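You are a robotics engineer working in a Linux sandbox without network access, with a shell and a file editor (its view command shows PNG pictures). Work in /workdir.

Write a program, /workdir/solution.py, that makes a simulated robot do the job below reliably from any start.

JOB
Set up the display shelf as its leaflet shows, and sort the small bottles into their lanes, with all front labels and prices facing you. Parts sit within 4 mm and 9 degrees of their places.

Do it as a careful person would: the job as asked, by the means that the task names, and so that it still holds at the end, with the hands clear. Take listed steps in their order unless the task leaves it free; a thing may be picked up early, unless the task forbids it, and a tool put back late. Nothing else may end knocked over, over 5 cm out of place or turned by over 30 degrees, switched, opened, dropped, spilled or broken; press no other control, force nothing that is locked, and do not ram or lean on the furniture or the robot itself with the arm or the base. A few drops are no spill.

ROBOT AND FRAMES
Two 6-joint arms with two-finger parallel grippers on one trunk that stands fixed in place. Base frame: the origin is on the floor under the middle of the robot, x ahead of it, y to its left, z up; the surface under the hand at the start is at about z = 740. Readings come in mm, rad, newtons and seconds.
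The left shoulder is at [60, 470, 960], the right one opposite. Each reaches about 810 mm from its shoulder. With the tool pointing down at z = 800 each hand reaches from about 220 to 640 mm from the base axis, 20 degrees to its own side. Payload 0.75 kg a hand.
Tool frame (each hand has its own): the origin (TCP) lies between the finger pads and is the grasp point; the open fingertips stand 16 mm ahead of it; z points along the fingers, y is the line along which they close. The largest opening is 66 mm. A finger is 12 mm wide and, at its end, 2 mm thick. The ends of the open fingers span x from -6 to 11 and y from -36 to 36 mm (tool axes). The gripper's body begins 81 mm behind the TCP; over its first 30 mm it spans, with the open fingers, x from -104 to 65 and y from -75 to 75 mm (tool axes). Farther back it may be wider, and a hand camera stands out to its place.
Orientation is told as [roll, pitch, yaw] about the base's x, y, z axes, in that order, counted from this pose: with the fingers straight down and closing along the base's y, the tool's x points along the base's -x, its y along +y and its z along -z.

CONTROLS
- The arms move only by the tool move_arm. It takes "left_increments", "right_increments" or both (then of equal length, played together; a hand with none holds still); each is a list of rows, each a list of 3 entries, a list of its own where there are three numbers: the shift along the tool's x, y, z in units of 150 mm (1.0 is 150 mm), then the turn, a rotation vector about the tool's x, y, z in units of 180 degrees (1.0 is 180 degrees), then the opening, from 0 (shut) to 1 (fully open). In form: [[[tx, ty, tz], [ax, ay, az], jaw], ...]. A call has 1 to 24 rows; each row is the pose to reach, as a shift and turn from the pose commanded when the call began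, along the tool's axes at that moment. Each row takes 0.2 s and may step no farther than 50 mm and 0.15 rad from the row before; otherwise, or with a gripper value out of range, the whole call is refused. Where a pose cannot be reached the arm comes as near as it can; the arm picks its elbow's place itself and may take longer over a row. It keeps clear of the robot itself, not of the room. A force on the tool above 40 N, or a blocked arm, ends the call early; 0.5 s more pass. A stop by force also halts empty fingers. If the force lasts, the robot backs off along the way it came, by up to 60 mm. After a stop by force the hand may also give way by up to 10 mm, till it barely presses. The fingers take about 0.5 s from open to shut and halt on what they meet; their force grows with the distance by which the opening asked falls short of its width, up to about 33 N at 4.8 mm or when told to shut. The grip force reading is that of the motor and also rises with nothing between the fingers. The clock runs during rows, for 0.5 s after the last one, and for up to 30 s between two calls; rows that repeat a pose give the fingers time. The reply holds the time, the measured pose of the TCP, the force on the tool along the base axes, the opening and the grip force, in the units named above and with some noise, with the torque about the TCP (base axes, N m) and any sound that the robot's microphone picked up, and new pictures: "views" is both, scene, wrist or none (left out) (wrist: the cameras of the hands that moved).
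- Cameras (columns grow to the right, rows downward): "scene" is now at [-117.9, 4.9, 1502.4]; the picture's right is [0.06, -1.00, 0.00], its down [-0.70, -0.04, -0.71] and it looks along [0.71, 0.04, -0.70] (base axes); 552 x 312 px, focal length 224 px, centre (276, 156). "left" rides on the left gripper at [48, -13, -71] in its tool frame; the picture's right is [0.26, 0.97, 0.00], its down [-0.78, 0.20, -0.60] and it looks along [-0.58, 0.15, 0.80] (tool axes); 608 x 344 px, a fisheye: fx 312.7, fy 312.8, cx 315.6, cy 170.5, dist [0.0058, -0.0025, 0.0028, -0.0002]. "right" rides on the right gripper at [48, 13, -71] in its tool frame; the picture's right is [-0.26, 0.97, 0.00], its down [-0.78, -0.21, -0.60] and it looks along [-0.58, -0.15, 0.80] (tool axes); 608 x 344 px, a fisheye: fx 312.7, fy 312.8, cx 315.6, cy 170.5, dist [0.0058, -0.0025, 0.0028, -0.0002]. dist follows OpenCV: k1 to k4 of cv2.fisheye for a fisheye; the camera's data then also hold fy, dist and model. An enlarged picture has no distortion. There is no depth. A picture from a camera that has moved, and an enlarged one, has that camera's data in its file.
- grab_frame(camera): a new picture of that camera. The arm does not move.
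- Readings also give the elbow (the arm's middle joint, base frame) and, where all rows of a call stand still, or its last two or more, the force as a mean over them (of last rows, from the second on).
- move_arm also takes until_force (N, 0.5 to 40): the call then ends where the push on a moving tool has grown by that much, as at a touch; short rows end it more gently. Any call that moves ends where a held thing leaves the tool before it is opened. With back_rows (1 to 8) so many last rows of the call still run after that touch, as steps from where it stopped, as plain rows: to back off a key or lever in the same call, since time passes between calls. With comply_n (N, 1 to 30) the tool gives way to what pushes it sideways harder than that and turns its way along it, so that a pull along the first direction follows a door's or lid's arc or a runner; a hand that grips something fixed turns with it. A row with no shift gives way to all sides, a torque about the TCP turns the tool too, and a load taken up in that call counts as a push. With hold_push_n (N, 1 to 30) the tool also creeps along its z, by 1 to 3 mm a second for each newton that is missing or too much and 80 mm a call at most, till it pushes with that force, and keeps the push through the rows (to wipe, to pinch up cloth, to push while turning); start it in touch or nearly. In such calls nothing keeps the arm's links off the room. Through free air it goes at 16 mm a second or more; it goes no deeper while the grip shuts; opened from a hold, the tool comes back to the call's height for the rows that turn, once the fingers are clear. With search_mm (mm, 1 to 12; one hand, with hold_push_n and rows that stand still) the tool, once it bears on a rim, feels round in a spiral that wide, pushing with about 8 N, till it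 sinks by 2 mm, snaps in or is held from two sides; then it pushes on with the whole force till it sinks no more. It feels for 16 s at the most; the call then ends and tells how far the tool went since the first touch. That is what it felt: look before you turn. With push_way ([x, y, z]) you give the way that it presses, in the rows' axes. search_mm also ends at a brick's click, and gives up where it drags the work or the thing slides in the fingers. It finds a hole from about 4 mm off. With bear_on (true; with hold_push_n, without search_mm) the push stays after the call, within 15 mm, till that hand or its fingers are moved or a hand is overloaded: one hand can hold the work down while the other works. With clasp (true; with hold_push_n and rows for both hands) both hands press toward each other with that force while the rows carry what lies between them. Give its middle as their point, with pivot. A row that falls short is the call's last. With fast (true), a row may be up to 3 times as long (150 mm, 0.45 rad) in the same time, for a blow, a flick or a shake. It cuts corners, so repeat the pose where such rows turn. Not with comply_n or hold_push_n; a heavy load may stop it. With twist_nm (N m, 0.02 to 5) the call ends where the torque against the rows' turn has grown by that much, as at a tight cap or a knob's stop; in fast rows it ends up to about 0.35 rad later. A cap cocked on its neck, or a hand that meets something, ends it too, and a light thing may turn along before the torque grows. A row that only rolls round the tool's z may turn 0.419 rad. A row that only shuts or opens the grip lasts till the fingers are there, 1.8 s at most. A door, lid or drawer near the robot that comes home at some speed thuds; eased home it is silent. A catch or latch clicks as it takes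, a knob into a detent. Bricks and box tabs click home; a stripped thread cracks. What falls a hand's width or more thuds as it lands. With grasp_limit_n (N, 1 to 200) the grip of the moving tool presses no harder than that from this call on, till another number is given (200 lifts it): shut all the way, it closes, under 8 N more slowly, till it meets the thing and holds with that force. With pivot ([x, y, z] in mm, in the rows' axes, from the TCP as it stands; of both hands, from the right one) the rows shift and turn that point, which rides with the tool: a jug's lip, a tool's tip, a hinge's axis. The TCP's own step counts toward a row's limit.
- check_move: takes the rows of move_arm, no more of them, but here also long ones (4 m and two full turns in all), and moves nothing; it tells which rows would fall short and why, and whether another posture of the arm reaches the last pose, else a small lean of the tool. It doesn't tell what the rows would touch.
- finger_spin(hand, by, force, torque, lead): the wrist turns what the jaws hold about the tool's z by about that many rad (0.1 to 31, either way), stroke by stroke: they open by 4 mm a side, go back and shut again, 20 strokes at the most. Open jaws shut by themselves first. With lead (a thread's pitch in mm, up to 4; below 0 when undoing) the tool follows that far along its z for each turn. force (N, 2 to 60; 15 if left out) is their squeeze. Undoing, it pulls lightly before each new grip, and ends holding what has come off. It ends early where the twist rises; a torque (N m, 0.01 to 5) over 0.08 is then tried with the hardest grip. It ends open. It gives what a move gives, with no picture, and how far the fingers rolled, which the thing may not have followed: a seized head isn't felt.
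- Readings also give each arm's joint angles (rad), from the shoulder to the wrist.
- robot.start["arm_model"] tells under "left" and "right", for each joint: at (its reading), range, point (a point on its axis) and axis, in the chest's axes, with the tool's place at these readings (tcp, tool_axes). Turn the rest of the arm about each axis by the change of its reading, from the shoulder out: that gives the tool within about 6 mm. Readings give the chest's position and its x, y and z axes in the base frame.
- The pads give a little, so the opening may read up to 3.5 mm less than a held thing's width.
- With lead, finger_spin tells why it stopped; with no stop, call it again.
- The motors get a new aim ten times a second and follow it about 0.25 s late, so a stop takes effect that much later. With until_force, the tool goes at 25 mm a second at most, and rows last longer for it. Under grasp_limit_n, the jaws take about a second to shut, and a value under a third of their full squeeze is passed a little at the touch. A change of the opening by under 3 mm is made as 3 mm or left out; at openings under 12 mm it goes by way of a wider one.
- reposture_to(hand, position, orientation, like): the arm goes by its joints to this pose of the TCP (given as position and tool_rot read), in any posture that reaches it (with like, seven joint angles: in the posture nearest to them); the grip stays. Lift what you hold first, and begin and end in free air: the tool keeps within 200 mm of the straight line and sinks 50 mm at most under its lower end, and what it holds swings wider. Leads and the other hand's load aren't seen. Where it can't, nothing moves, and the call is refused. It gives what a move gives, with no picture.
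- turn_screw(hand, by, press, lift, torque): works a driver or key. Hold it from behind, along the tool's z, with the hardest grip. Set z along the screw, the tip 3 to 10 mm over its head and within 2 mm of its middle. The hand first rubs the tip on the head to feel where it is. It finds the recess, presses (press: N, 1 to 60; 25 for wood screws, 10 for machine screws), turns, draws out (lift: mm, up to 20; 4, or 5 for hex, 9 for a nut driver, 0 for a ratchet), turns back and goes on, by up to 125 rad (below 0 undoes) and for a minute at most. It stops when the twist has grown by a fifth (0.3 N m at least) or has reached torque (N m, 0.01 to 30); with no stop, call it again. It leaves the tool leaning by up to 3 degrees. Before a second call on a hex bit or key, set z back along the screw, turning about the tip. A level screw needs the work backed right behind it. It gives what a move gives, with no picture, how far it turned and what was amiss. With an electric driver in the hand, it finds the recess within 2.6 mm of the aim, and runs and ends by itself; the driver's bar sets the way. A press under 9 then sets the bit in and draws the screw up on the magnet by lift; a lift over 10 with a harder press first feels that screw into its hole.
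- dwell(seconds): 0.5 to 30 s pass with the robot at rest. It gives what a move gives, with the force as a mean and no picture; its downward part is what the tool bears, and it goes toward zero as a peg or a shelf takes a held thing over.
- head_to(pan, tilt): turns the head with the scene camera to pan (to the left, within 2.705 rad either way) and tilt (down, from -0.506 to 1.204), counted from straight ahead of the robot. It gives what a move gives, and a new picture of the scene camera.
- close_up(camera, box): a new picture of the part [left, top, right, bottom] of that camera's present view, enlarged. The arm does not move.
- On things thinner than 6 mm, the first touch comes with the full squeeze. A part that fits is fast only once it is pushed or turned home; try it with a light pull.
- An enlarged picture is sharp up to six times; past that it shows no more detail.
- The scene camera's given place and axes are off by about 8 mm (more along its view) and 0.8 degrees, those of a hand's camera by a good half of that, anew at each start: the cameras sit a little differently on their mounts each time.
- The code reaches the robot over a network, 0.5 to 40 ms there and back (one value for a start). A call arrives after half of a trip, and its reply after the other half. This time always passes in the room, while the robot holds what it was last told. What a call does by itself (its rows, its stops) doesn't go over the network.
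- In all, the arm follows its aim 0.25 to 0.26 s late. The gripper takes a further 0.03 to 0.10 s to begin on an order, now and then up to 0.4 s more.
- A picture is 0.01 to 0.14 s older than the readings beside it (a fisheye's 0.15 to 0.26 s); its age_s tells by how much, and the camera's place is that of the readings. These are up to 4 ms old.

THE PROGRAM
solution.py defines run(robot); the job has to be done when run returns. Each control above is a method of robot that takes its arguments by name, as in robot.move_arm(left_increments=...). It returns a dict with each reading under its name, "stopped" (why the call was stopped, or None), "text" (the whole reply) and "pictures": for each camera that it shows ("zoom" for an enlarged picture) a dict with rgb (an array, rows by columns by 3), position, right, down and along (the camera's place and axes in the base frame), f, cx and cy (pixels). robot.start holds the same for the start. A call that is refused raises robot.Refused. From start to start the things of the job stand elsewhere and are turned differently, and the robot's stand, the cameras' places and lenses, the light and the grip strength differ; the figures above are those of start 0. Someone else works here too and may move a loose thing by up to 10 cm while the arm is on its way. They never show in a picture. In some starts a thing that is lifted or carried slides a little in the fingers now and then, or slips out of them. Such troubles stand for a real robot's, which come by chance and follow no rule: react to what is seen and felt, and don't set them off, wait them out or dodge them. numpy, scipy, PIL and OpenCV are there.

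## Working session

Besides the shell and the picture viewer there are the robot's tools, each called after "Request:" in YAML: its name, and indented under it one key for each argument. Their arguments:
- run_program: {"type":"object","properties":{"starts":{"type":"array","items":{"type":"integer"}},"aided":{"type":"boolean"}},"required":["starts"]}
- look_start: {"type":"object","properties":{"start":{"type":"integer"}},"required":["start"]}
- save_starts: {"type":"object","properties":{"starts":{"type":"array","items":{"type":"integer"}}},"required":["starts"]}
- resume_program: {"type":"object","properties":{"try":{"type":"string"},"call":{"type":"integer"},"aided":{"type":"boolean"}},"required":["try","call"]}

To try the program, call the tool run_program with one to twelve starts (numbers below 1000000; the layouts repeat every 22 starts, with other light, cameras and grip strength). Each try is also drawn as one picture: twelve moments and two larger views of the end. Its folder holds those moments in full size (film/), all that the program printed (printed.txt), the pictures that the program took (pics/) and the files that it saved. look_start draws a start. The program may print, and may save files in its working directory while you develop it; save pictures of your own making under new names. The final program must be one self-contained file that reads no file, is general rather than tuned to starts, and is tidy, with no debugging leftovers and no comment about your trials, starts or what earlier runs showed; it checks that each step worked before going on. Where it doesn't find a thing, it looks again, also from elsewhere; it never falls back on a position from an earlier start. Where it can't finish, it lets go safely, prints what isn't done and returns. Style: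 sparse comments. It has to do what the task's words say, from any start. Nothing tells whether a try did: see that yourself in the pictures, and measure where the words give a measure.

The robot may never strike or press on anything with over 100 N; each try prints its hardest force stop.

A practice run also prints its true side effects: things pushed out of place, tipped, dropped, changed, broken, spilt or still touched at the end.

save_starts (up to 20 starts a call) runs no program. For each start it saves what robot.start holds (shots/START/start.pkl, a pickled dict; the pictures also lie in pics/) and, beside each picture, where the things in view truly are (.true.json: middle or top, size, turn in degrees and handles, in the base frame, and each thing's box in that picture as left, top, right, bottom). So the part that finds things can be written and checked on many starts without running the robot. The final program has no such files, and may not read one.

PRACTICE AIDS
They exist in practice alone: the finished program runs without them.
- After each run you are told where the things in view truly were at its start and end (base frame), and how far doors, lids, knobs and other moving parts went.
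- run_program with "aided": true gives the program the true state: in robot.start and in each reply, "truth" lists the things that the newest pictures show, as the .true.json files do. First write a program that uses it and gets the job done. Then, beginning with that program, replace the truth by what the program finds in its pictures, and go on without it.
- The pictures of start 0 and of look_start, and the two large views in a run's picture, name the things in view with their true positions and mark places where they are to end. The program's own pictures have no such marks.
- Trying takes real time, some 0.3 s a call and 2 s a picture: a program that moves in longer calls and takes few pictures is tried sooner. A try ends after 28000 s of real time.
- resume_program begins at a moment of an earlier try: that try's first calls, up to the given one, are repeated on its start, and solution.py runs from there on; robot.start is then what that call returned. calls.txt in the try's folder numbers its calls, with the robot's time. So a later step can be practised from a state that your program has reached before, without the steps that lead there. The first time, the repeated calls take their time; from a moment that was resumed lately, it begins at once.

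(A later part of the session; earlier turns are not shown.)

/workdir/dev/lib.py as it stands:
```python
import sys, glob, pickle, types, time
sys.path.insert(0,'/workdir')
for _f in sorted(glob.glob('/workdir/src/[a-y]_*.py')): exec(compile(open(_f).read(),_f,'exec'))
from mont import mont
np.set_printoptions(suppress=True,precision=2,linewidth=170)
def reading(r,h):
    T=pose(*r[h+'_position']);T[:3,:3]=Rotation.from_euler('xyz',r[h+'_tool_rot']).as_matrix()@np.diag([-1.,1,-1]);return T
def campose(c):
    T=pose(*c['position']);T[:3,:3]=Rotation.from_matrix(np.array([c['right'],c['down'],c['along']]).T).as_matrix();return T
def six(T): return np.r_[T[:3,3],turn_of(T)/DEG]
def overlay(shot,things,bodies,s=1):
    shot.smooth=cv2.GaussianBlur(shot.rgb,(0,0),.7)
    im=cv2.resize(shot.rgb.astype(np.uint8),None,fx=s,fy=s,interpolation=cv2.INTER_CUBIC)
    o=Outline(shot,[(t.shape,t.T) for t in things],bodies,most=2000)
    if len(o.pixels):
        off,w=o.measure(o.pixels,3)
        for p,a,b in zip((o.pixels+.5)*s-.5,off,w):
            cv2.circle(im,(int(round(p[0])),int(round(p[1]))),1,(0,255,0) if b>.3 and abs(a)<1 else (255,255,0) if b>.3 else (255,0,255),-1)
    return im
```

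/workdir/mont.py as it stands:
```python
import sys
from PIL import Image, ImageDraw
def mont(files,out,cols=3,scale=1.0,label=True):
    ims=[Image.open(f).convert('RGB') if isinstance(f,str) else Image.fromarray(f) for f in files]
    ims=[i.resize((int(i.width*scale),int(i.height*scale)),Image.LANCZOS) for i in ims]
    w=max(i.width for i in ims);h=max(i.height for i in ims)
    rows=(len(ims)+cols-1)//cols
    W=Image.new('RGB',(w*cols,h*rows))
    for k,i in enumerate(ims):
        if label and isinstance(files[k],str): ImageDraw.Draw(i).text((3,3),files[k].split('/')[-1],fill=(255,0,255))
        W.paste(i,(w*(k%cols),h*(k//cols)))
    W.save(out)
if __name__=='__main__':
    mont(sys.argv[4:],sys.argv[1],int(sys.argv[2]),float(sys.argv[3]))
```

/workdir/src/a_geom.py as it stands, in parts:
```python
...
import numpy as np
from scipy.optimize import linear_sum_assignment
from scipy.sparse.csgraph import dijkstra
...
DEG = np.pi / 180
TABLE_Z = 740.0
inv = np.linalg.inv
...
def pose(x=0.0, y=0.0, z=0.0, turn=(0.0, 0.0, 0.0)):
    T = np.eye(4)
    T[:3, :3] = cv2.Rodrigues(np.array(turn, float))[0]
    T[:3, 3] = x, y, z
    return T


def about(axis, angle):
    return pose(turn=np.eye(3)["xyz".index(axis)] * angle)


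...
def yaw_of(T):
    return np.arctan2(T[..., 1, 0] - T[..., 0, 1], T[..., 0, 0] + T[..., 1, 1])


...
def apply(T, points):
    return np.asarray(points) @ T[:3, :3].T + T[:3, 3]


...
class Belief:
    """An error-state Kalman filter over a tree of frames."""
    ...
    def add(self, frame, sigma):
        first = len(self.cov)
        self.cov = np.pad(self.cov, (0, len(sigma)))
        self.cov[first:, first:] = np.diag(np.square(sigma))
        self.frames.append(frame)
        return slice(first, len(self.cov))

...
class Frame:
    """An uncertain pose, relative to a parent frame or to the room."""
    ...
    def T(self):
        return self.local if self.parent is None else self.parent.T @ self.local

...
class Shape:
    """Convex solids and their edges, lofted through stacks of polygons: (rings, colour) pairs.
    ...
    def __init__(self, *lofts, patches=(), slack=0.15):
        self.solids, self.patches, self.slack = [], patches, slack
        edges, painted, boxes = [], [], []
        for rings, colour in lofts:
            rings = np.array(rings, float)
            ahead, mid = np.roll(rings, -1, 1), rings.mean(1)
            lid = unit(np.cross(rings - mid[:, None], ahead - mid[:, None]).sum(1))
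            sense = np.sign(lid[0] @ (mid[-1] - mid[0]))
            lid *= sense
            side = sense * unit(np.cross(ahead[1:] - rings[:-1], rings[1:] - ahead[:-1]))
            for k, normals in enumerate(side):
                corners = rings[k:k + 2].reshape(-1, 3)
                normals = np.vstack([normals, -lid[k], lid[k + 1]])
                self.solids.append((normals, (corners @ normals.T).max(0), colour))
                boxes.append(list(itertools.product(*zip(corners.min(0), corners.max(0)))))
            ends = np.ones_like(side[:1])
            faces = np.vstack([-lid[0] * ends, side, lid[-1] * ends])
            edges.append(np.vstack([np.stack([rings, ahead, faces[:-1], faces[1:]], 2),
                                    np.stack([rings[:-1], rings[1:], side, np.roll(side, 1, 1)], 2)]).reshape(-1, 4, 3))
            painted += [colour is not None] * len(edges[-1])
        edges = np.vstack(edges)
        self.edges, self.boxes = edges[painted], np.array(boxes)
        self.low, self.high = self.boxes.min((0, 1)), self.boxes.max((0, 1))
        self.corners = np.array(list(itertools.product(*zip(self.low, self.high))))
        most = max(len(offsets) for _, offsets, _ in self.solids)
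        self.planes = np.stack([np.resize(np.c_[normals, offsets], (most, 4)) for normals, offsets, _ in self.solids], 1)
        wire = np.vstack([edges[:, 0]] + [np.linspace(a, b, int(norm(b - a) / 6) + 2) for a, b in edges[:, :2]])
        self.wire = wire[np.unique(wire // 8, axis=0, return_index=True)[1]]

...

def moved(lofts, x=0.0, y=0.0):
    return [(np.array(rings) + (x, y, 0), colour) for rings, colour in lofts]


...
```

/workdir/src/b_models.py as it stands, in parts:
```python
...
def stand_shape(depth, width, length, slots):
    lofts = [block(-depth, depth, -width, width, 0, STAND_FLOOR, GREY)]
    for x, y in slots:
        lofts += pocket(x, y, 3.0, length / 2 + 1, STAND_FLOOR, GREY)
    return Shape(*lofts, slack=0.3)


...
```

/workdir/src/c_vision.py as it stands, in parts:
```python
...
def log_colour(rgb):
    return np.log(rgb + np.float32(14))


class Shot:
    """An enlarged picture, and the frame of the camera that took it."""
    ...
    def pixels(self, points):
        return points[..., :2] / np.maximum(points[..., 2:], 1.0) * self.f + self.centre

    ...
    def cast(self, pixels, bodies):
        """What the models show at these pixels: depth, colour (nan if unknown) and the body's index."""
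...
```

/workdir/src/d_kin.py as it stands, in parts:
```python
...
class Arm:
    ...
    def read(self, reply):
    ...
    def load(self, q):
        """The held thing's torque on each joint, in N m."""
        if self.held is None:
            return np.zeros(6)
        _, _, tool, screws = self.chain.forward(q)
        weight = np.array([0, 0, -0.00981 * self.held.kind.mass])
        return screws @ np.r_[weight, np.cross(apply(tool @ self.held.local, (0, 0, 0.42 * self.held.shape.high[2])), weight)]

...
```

```bash
cd /workdir && cat > src/c_wide.py <<'EOF'


# ---------------------------------------------------------------- finding things by their colours

def likeness(rgb, colour, leeway=1.0):
    wanted = log_colour(np.asarray(colour, np.float32))
    miss = log_colour(rgb) - wanted
    tint = miss.std(-1) / (0.045 + 0.3 * wanted.std(-1))
    return np.exp(-0.5 * (tint ** 2 + (miss.mean(-1) / 0.4) ** 2) / leeway ** 2)


def balanced(rgb):
    """The picture as it would be with the table in its usual colour."""
    sample, gain = rgb[::4, ::4].reshape(-1, 3), np.ones(3)
    for leeway in (1.2, 0.7):
        gain = WOOD / np.average(sample + 1, axis=0, weights=likeness(sample * gain, WOOD, leeway) + 1e-9)
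    return (rgb * gain.clip(0.55, 1.8)).astype(np.float32)


def swatches(shot, shape, T):
    """For each colour that a shape shows at this pose: points that have it, and points just beside the shape."""
    box = shot.pixels(apply(inv(shot.camera.T) @ T, shape.corners + 14 * np.sign(shape.corners - shape.corners.mean(0))))
    step = np.ptp(box, axis=0).max() / 80
    grid = np.stack(np.meshgrid(*(np.arange(a, b, step) for a, b in zip(box.min(0), box.max(0)))), -1)
    depth, colour, owner = (a.reshape(*grid.shape[:2], -1) for a in shot.cast(grid.reshape(-1, 2), [(shape, T)]))
    away, nearest = distance_transform_edt(owner[..., 0] < 0, return_indices=True)
    depth, colour = depth[tuple(nearest)], colour[tuple(nearest)]
    away *= step * depth[..., 0] / shot.f
    points = apply(shot.camera.T, np.concatenate([(grid - shot.centre) / shot.f * depth, depth], -1))
    hues, rng = np.round(40 * colour[..., :2] / colour[..., 2:]) @ (1, 1000), np.random.default_rng(3)
    for hue in np.unique(hues):
        on, beside = (hues == hue) & (away == 0), (hues == hue) & (away > 6) & (away < 13)
        if on.sum() > 12:
            yield colour[on].mean(0), rng.permutation(points[on])[:30], rng.permutation(points[beside])[:20]


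def detect(shot, shape, rests, most):
    """Places on the table where the picture has a shape's colours, as (score, pose), best first."""
    step, corner, cells = 5.0, np.array([160.0, -700.0, 0.0]), (140, 300)
    eye, rgb = shot.camera.T, balanced(shot.rgb)
    ray = eye[:3, :3] @ np.r_[(shot.size / 2 - shot.centre) / shot.f, 1]
    middle = (eye[:3, 3] + ray * (TABLE_Z + 50 - eye[2, 3]) / min(ray[2], -0.3)) * (1, 1, 0)
    project = np.array([[shot.f, 0, shot.centre[0]], [0, shot.f, shot.centre[1]], [0, 0, 1]]) @ inv(eye)[:3]

    def votes(image, points):
        maps = [cv2.warpPerspective(image, np.c_[project[:, :2] * step, project @ np.r_[point - middle + corner, 1]],
                                    cells, flags=cv2.INTER_LINEAR | cv2.WARP_INVERSE_MAP) for point in points]
        return sum(maps) / max(len(maps), 1)

    scores = []
    for rest in rests:
        parts = []
        for colour, on, beside in swatches(shot, shape, pose(*middle) @ rest):
            image = likeness(rgb, colour).astype(np.float32)
            parts.append(np.maximum(votes(image, on) - 0.7 * votes(image, beside), 1e-3))
        scores.append(np.exp(np.log(parts).mean(0)) if parts else np.zeros(cells[::-1]))
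    best, which, found = np.max(scores, 0), np.argmax(scores, 0), []
    for _ in range(most):
        row, column = np.unravel_index(best.argmax(), best.shape)
        found.append((best[row, column], pose(*corner + step * np.array([column, row, 0])) @ rests[which[row, column]]))
        best[max(row - 6, 0):row + 7, max(column - 6, 0):column + 7] = 0
    return found
EOF
sed -i 's/^from scipy.optimize import linear_sum_assignment/from scipy.ndimage import distance_transform_edt\nfrom scipy.optimize import linear_sum_assignment/' src/a_geom.py
python3 - <<'EOF'
s=open('/workdir/src/a_geom.py').read()
s=s.replace("self.solids, self.patches, self.slack = [], patches, slack","self.lofts, self.solids, self.patches, self.slack = lofts, [], patches, slack")
s=s.replace('''def moved(lofts, x=0.0, y=0.0):
    return [(np.array(rings) + (x, y, 0), colour)''','''def moved(lofts, x, y, z=0.0):
    return [(np.array(rings) + (x, y, z), colour)''')
open('/workdir/src/a_geom.py','w').write(s)
EOF
cd dev && cat > t6.py <<'EOF'
from lib import *
def rests(z,a): return [pose(z=z)@about('z',x*DEG) for x in a]
for S in(3,8,1):
    log=pickle.load(open(f'/workdir/runs/006_start{S}/log.pkl','rb'));st=log[0][2]
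    cam=Frame(Belief(),campose(st['pictures']['scene']),np.ones(6));s=Shot(log[5][2]['pictures']['zoom'],cam)
    def full(n,k): 
        sh=stand_shape(*STANDS[n]); return Shape(*sh.lofts,*[l for x,y in STANDS[n][3] for l in moved(k.shape.lofts,x,y,STAND_FLOOR)]) if k else sh
    items=[('shelf',SHELF,rests(740,range(-24,25,6)),2),('div',full('divider stand',DIVIDER),rests(740,range(-90,90,10)),2),('guard',full('guard stand',GUARD),rests(740,range(-28,29,4)),3),('tick',full('ticket stand',None),rests(740,range(-90,90,10)),3),('leaf',LEAFLET,rests(740,(-12,0,12)),2)]+[(n,b.shape,rests(744,range(0,360,45)),5) for n,b in BOTTLES.items()]
    for n,sh,r,m in items:
        t=time.time();f=detect(s,sh,r,m);print(S,n,' '.join('%.2f(%d,%d,%d)'%(a,T[0,3],T[1,3],round(yaw_of(T)/DEG)) for a,T in f),'%.1fs'%(time.time()-t))
EOF
python3 t6.py
```

```text
3 shelf 0.30(770,-665,6) 0.30(735,-680,6) 0.6s
3 div 0.15(415,145,50) 0.14(525,-220,40) 1.1s
3 guard 0.43(820,-695,-4) 0.40(820,-660,8) 0.39(780,-670,-24) 0.9s
3 tick 0.54(475,-90,0) 0.51(310,-570,-80) 0.50(810,-605,-20) 0.6s
3 leaf 0.63(695,-595,0) 0.58(710,-630,0) 0.1s
3 toilet 0.31(570,310,-45) 0.29(500,320,-45) 0.27(515,-445,-45) 0.26(605,320,45) 0.23(550,-480,-90) 0.5s
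3 bathroom 0.22(670,-495,0) 0.21(655,-460,45) 0.20(585,410,0) 0.17(520,-275,0) 0.12(595,-450,0) 0.5s
3 bleach 0.23(500,405,45) 0.14(600,230,0) 0.12(535,415,0) 0.11(590,-270,45) 0.10(390,-15,0) 0.7s
3 floor 0.16(655,-550,0) 0.15(490,-145,90) 0.15(405,-125,135) 0.15(655,-680,0) 0.14(655,-585,0) 0.5s
8 shelf 0.39(740,-700,24) 0.38(705,-670,18) 0.5s
8 div 0.16(485,-420,-30) 0.16(490,-125,10) 1.1s
8 guard 0.48(795,-670,-20) 0.45(605,-635,-4) 0.45(830,-690,8) 0.9s
8 tick 0.65(300,-515,-70) 0.64(345,-540,20) 0.64(385,-560,20) 0.6s
8 leaf 0.56(685,-575,0) 0.56(415,-485,0) 0.1s
8 toilet 0.36(610,345,180) 0.36(550,-405,180) 0.29(535,350,45) 0.28(585,-425,-45) 0.22(650,-475,90) 0.5s
8 bathroom 0.27(670,-400,90) 0.26(535,-230,0) 0.25(685,-435,0) 0.19(620,430,0) 0.16(690,-470,0) 0.5s
8 bleach 0.26(540,435,45) 0.19(620,255,45) 0.13(620,-220,0) 0.13(215,-455,0) 0.13(575,450,0) 0.7s
8 floor 0.18(525,-105,90) 0.16(730,-495,45) 0.15(540,255,0) 0.15(665,-525,135) 0.15(525,-70,90) 0.4s
1 shelf 0.37(730,-605,6) 0.34(770,-635,24) 0.5s
1 div 0.16(300,265,0) 0.13(520,-115,40) 1.1s
1 guard 0.48(825,-650,0) 0.44(795,-595,-20) 0.42(830,-590,0) 0.9s
1 tick 0.60(270,-515,0) 0.57(280,-475,-80) 0.54(315,-460,-80) 0.6s
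1 leaf 0.65(370,-465,12) 0.64(380,-505,12) 0.1s
1 toilet 0.30(545,-355,0) 0.28(590,425,-135) 0.27(520,435,0) 0.25(640,-410,90) 0.24(605,-395,0) 0.5s
1 bathroom 0.29(665,-380,135) 0.22(665,-340,90) 0.18(610,530,90) 0.17(540,-180,135) 0.14(700,-375,90) 0.5s
1 bleach 0.25(530,530,0) 0.21(595,340,0) 0.14(630,350,45) 0.11(210,-435,45) 0.11(565,535,45) 0.7s
1 floor 0.17(655,-445,135) 0.16(415,-30,45) 0.16(420,15,45) 0.16(650,-620,0) 0.15(415,70,45) 0.4s
```

```bash
cd /workdir/dev && cat > t7.py <<'EOF'
from lib import *
for S in(3,8,1):
    log=pickle.load(open(f'/workdir/runs/006_start{S}/log.pkl','rb'));st=log[0][2];sT,cT,Ts,out=pickle.load(open(f'loc{S}.pkl','rb'))
    cam=Frame(Belief(),cT,np.ones(6));s=Shot(log[5][2]['pictures']['zoom'],cam)
    b=[('shelf',SHELF,sT),('leaf',LEAFLET,sT@pose(305,2,0))]+[(n,stand_shape(*STANDS[n]),T) for n,T in zip(STANDS,Ts)]+[(k.name,k.shape,T) for k,T in zip([DIVIDER]*3+[GUARD]+list(TICKETS.values()),Ts[3:])]
    for t in st['truth'][8:]: b.append((t['name'][6:],BOTTLES[t['name'].split()[1]].shape,pose(*t['centre'][:2],744,(0,0,(t['yaw']+90)*DEG))))
    rgb=balanced(s.rgb);print(S,'gain',rgb.mean((0,1))/s.rgb.mean((0,1)))
    px=np.stack(np.meshgrid(np.arange(552.),np.arange(312.)),-1).reshape(-1,2)
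    d,c,o=s.cast(px,[x[1:] for x in b]);hue=np.round(40*c[:,:2]/c[:,2:])@(1,1000);names=np.array([x[0] for x in b]+['table'])[o]
    for n in np.unique(names):
        for h in np.unique(hue[names==n]):
            m=(names==n)&(hue==h)
            if m.sum()>30 and n!='table':
                v=rgb.reshape(-1,3)[m]; print('  %-24s'%n,c[m].mean(0).astype(int),np.median(v,0).astype(int),'%.2f'%likeness(v,c[m].mean(0)).mean(),'lum sd %.2f'%log_colour(v).mean(1).std())
EOF
python3 t7.py
```

```text
3 gain [1.  0.9 0.8]
  bathroom cleaner bottle  [63 73 74] [64 60 48] 0.09 lum sd 0.32
  bathroom cleaner bottle  [154 102  13] [122  79  24] 0.44 lum sd 0.36
  bathroom ticket          [154 103  13] [117  74  27] 0.39 lum sd 0.43
  bleach bottle            [105  62 148] [101  66  94] 0.35 lum sd 0.29
  bleach bottle            [128 156 142] [152 151 122] 0.15 lum sd 0.30
  bleach bottle            [60 43 34] [65 46 31] 0.57 lum sd 0.38
  bleach ticket            [103 151 113] [86 95 68] 0.19 lum sd 0.45
  divider                  [133  29  28] [87 25 19] 0.61 lum sd 0.29
  divider stand            [124 124 125] [115  92  77] 0.05 lum sd 0.34
  floor cleaner bottle     [155 152 151] [150 122  96] 0.02 lum sd 0.36
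  floor cleaner bottle     [ 84 104  44] [101 102  48] 0.48 lum sd 0.40
  floor ticket             [159 152 144] [124 104  83] 0.13 lum sd 0.40
  front guard              [133 136 140] [132 117 101] 0.11 lum sd 0.13
  guard stand              [123 123 125] [111 101  87] 0.12 lum sd 0.29
  leaf                     [188 180 170] [212 182 154] 0.26 lum sd 0.38
  shelf                    [77 85 98] [90 86 83] 0.24 lum sd 0.30
  shelf                    [179 176 174] [134 116  98] 0.11 lum sd 0.41
  ticket stand             [132 132 134] [153 137 118] 0.08 lum sd 0.39
  toilet cleaner bottle    [13 82 89] [48 73 62] 0.19 lum sd 0.34
  toilet cleaner bottle    [184 162 134] [190 154 108] 0.45 lum sd 0.24
  toilet ticket            [13 82 89] [53 64 54] 0.05 lum sd 0.41
8 gain [1.24 1.09 0.96]
  bathroom cleaner bottle  [63 72 74] [68 65 44] 0.11 lum sd 0.29
  bathroom cleaner bottle  [153 102  13] [115  78  24] 0.43 lum sd 0.33
  bathroom ticket          [157 104  13] [108  72  31] 0.31 lum sd 0.40
  bleach bottle            [105  62 148] [102  70  94] 0.37 lum sd 0.27
  bleach bottle            [127 156 141] [146 148 120] 0.18 lum sd 0.29
  bleach bottle            [60 43 34] [68 49 34] 0.61 lum sd 0.37
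  bleach ticket            [105 154 115] [85 95 69] 0.23 lum sd 0.39
  divider                  [133  29  28] [90 21 16] 0.62 lum sd 0.28
  divider stand            [121 121 122] [105  83  69] 0.05 lum sd 0.27
  floor cleaner bottle     [155 152 151] [140 117  92] 0.03 lum sd 0.35
  floor cleaner bottle     [ 84 104  44] [ 99 101  49] 0.49 lum sd 0.38
  floor ticket             [161 154 145] [116 100  83] 0.15 lum sd 0.39
  front guard              [133 136 140] [133 120 106] 0.15 lum sd 0.10
  guard stand              [117 117 119] [82 77 69] 0.18 lum sd 0.25
  leaf                     [188 180 170] [212 183 155] 0.30 lum sd 0.37
  shelf                    [77 85 98] [85 84 81] 0.33 lum sd 0.30
  shelf                    [180 177 175] [125 109  93] 0.12 lum sd 0.41
  ticket stand             [136 136 138] [143 130 111] 0.12 lum sd 0.31
  toilet cleaner bottle    [13 82 89] [48 73 61] 0.19 lum sd 0.32
  toilet cleaner bottle    [185 163 135] [192 157 109] 0.45 lum sd 0.20
  toilet ticket            [13 82 89] [59 72 62] 0.04 lum sd 0.32
1 gain [1.18 1.   0.87]
  bathroom cleaner bottle  [62 72 73] [59 58 47] 0.12 lum sd 0.37
  bathroom cleaner bottle  [154 102  13] [114  78  26] 0.39 lum sd 0.39
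  bathroom ticket          [154 102  13] [114  74  25] 0.41 lum sd 0.46
  bleach bottle            [104  61 147] [97 64 96] 0.38 lum sd 0.33
  bleach bottle            [127 155 141] [146 149 119] 0.17 lum sd 0.35
  bleach bottle            [60 43 34] [67 48 32] 0.51 lum sd 0.45
  bleach ticket            [102 150 113] [87 96 69] 0.19 lum sd 0.54
  divider                  [134  30  28] [80 25 19] 0.50 lum sd 0.34
  divider stand            [128 128 129] [118  98  84] 0.05 lum sd 0.41
  floor cleaner bottle     [155 152 151] [143 120  94] 0.03 lum sd 0.38
  floor cleaner bottle     [ 83 103  43] [95 99 45] 0.44 lum sd 0.48
  floor ticket             [157 151 142] [115 100  81] 0.16 lum sd 0.49
  front guard              [133 135 139] [125 113  99] 0.15 lum sd 0.12
  guard stand              [126 126 128] [120 110  98] 0.14 lum sd 0.33
  leaf                     [188 180 170] [208 181 152] 0.27 lum sd 0.46
  shelf                    [77 85 98] [94 88 85] 0.23 lum sd 0.39
  shelf                    [178 175 173] [115 102  87] 0.09 lum sd 0.50
  ticket stand             [130 130 132] [146 131 113] 0.09 lum sd 0.42
  toilet cleaner bottle    [13 82 89] [40 70 59] 0.22 lum sd 0.38
  toilet cleaner bottle    [184 162 134] [193 155 108] 0.42 lum sd 0.26
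  toilet ticket            [13 81 88] [38 57 50] 0.07 lum sd 0.50
```

```bash
cd /workdir && python3 - <<'EOF'
s=open('src/c_wide.py').read()
s=s.replace("for leeway in (1.2, 0.7):","for leeway in (0.6, 0.5, 0.4, 0.4, 0.4):")
s=s.replace("def votes(image, points):","def votes(image, points, unseen):").replace("cells, flags=cv2.INTER_LINEAR | cv2.WARP_INVERSE_MAP) for point in points]","cells, flags=cv2.INTER_LINEAR | cv2.WARP_INVERSE_MAP, borderValue=unseen)\n                for point in points]").replace("votes(image, on) - 0.7 * votes(image, beside)","votes(image, on, 0) - 0.9 * votes(image, beside, 0.7)")
open('src/c_wide.py','w').write(s)
EOF
cd dev; python3 t7.py | grep -E "gain|stand|shelf|floor cl|leaf"; python3 t6.py
```

```text
3 gain [0.92 0.88 0.85]
  divider stand            [124 124 125] [105  90  83] 0.30 lum sd 0.34
  floor cleaner bottle     [155 152 151] [137 119 103] 0.20 lum sd 0.36
  floor cleaner bottle     [ 84 104  44] [93 99 51] 0.46 lum sd 0.40
  guard stand              [123 123 125] [101  98  93] 0.52 lum sd 0.29
  leaf                     [188 180 170] [194 177 165] 0.69 lum sd 0.38
  shelf                    [77 85 98] [82 84 89] 0.58 lum sd 0.30
  shelf                    [179 176 174] [122 113 105] 0.45 lum sd 0.41
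  ticket stand             [132 132 134] [140 133 126] 0.46 lum sd 0.39
8 gain [1.15 1.07 1.02]
  divider stand            [121 121 122] [97 81 74] 0.30 lum sd 0.27
  floor cleaner bottle     [155 152 151] [129 114  99] 0.23 lum sd 0.35
  floor cleaner bottle     [ 84 104  44] [91 99 53] 0.46 lum sd 0.38
  guard stand              [117 117 119] [75 76 74] 0.53 lum sd 0.25
  leaf                     [188 180 170] [196 180 166] 0.64 lum sd 0.37
  shelf                    [77 85 98] [79 82 87] 0.63 lum sd 0.30
  shelf                    [180 177 175] [115 107 100] 0.44 lum sd 0.41
  ticket stand             [136 136 138] [131 127 119] 0.55 lum sd 0.31
1 gain [1.09 0.99 0.93]
  divider stand            [128 128 129] [109  96  90] 0.29 lum sd 0.41
  floor cleaner bottle     [155 152 151] [133 118 101] 0.21 lum sd 0.38
  floor cleaner bottle     [ 83 103  43] [88 97 49] 0.42 lum sd 0.48
  guard stand              [126 126 128] [111 108 105] 0.52 lum sd 0.33
  leaf                     [188 180 170] [193 178 164] 0.63 lum sd 0.46
  shelf                    [77 85 98] [87 86 91] 0.53 lum sd 0.39
  shelf                    [178 175 173] [107 100  94] 0.36 lum sd 0.50
  ticket stand             [130 130 132] [135 129 122] 0.43 lum sd 0.42
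3 shelf 0.52(390,-40,0) 0.44(425,-35,6) 0.5s
3 div 0.33(350,250,0) 0.27(350,215,0) 1.1s
3 guard 0.45(815,-675,8) 0.42(615,-55,-4) 0.41(815,-640,8) 0.8s
3 tick 0.56(510,-565,-90) 0.55(795,-605,-20) 0.55(375,-565,-90) 0.5s
3 leaf 0.38(675,-130,-12) 0.34(550,-40,12) 0.1s
3 toilet 0.41(500,320,-45) 0.36(570,310,-45) 0.35(520,-465,45) 0.32(605,320,45) 0.24(535,335,-135) 0.5s
3 bathroom 0.29(520,-275,0) 0.28(670,-495,0) 0.28(585,410,0) 0.25(655,-460,45) 0.17(595,-450,0) 0.5s
3 bleach 0.32(515,405,0) 0.19(605,-275,0) 0.19(600,230,0) 0.10(360,80,0) 0.09(820,215,0) 0.6s
3 floor 0.32(515,225,0) 0.26(655,-295,90) 0.24(515,-365,135) 0.24(655,250,90) 0.21(590,-360,0) 0.4s
8 shelf 0.53(405,15,0) 0.44(415,-25,18) 0.5s
8 div 0.35(420,340,0) 0.24(425,290,30) 1.1s
8 guard 0.37(835,-650,0) 0.36(830,-610,-4) 0.34(625,-35,-4) 0.8s
8 tick 0.47(285,-260,10) 0.44(845,-575,0) 0.42(840,-540,-10) 0.6s
8 leaf 0.42(650,70,0) 0.41(585,45,0) 0.1s
8 toilet 0.44(610,345,180) 0.44(550,-405,180) 0.40(540,350,45) 0.23(645,355,135) 0.23(585,-425,-45) 0.4s
8 bathroom 0.38(540,-230,0) 0.30(685,-430,0) 0.28(620,430,0) 0.27(655,-390,90) 0.22(690,-395,45) 0.4s
8 bleach 0.31(550,435,45) 0.20(620,-220,0) 0.18(620,245,45) 0.11(365,-85,0) 0.09(365,105,0) 0.7s
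8 floor 0.36(535,260,0) 0.25(585,130,45) 0.24(665,-325,45) 0.22(675,-240,45) 0.20(550,-320,0) 0.5s
1 shelf 0.41(400,70,6) 0.41(480,65,0) 0.6s
1 div 0.33(305,260,0) 0.27(305,220,0) 1.1s
1 guard 0.46(635,60,-8) 0.40(830,-585,4) 0.36(515,45,0) 0.9s
1 tick 0.53(600,-470,70) 0.50(320,-450,-80) 0.50(660,140,0) 0.6s
1 leaf 0.45(515,70,12) 0.44(640,90,12) 0.1s
1 toilet 0.38(520,435,0) 0.35(540,-360,180) 0.33(595,430,180) 0.26(630,435,90) 0.25(575,-370,45) 0.5s
1 bathroom 0.33(665,-380,135) 0.26(545,-185,135) 0.26(680,-345,90) 0.23(610,530,90) 0.17(645,-340,90) 0.5s
1 bleach 0.31(530,535,0) 0.29(595,340,0) 0.19(630,350,45) 0.17(565,535,45) 0.11(375,-45,0) 0.7s
1 floor 0.29(535,335,90) 0.21(645,-265,90) 0.21(360,-130,90) 0.21(590,170,45) 0.20(255,135,45) 0.5s
```

```bash
cd /workdir && python3 - <<'EOF'
s=open('src/c_wide.py').read()
i=s.index('    scores = []\n');j=s.index('    best, which, found')
s=s[:i]+'''    scores, wood, images = [], likeness(rgb, WOOD, 0.7), {}
    for rest in rests:
        shares, around = [], [np.zeros((0, 3))]
        for hue, colour, on, beside in swatches(shot, shape, pose(*middle) @ rest):
            if hue not in images:
                like = likeness(rgb, colour, 1.2)
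                images[hue] = (like / (like + wood + 0.1)).astype(np.float32)
            shares.append(votes(images[hue], on, 0) * (1 - votes(images[hue], beside, 0.7)))
            around.append(beside)
        score = np.exp(np.log(np.add(shares, 1e-3)).mean(0)) if shares else np.zeros(cells[::-1])
        scores.append(score if crowded else score * votes((wood / (wood + 0.1)).astype(np.float32), np.vstack(around), 0))
'''+s[j:]
s=s.replace("yield colour[on]","yield hue, colour[on]").replace("rests, most):","rests, most, crowded=False):")
open('src/c_wide.py','w').write(s)
EOF
cd dev; sed -i 's/f=detect(s,sh,r,m)/f=detect(s,sh,r,m,n in BOTTLES)/' t6.py; python3 t6.py
```

```text
3 shelf 0.55(390,-40,6) 0.49(435,-35,-6) 0.5s
3 div 0.43(355,250,0) 0.39(330,-335,-20) 1.0s
3 guard 0.34(615,-5,0) 0.33(345,-295,-24) 0.32(615,30,-4) 0.8s
3 tick 0.51(315,-335,0) 0.41(415,-160,80) 0.40(300,-375,-30) 0.5s
3 leaf 0.30(385,10,0) 0.29(325,-85,12) 0.1s
3 toilet 0.48(575,320,180) 0.46(520,-445,-45) 0.44(505,320,45) 0.40(485,275,-45) 0.39(515,-410,45) 0.3s
3 bathroom 0.46(565,-270,135) 0.44(510,-275,45) 0.40(475,365,135) 0.39(465,-120,135) 0.39(425,-240,0) 0.3s
3 bleach 0.44(580,240,45) 0.42(520,415,0) 0.41(600,-270,0) 0.40(390,85,0) 0.38(375,-140,45) 0.4s
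3 floor 0.45(540,230,45) 0.41(585,-360,45) 0.40(695,130,0) 0.40(540,-395,45) 0.39(665,-300,90) 0.3s
8 shelf 0.52(405,15,0) 0.47(440,15,-6) 0.5s
8 div 0.37(285,-250,0) 0.32(420,340,0) 1.0s
8 guard 0.32(320,-215,-24) 0.31(310,-275,8) 0.29(620,10,-4) 0.8s
8 tick 0.54(290,-255,0) 0.46(290,-220,0) 0.44(290,-290,10) 0.6s
8 leaf 0.33(415,35,12) 0.32(370,70,0) 0.1s
8 toilet 0.51(535,350,45) 0.50(605,340,180) 0.42(550,-370,45) 0.42(565,-405,0) 0.38(495,-105,180) 0.3s
8 bathroom 0.47(540,-230,0) 0.47(620,430,0) 0.43(580,-220,90) 0.41(235,-255,135) 0.40(510,390,135) 0.3s
8 bleach 0.45(620,-225,0) 0.45(610,255,45) 0.44(540,435,45) 0.39(375,130,0) 0.38(375,-100,0) 0.5s
8 floor 0.47(610,-305,0) 0.46(540,255,0) 0.41(575,260,0) 0.41(610,240,0) 0.40(235,-255,0) 0.3s
1 shelf 0.47(455,70,-6) 0.44(390,100,-12) 0.5s
1 div 0.39(300,265,0) 0.31(400,-220,-10) 1.0s
1 guard 0.28(750,-220,8) 0.25(365,-195,-20) 0.25(630,65,-4) 0.8s
1 tick 0.44(460,-55,-90) 0.42(400,-220,-10) 0.40(795,295,-80) 0.6s
1 leaf 0.35(320,0,12) 0.35(360,140,-12) 0.1s
1 toilet 0.44(520,435,0) 0.42(560,-370,0) 0.39(540,-335,-90) 0.38(605,435,180) 0.38(500,375,-135) 0.3s
1 bathroom 0.46(545,-185,135) 0.45(590,-180,0) 0.40(495,470,135) 0.40(455,-165,135) 0.39(480,-55,0) 0.3s
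1 bleach 0.51(600,350,0) 0.43(530,530,0) 0.40(380,-60,0) 0.38(620,-185,0) 0.38(385,35,0) 0.5s
1 floor 0.49(560,335,90) 0.44(615,-265,135) 0.44(525,350,45) 0.41(650,-75,90) 0.40(410,-60,90) 0.3s
```

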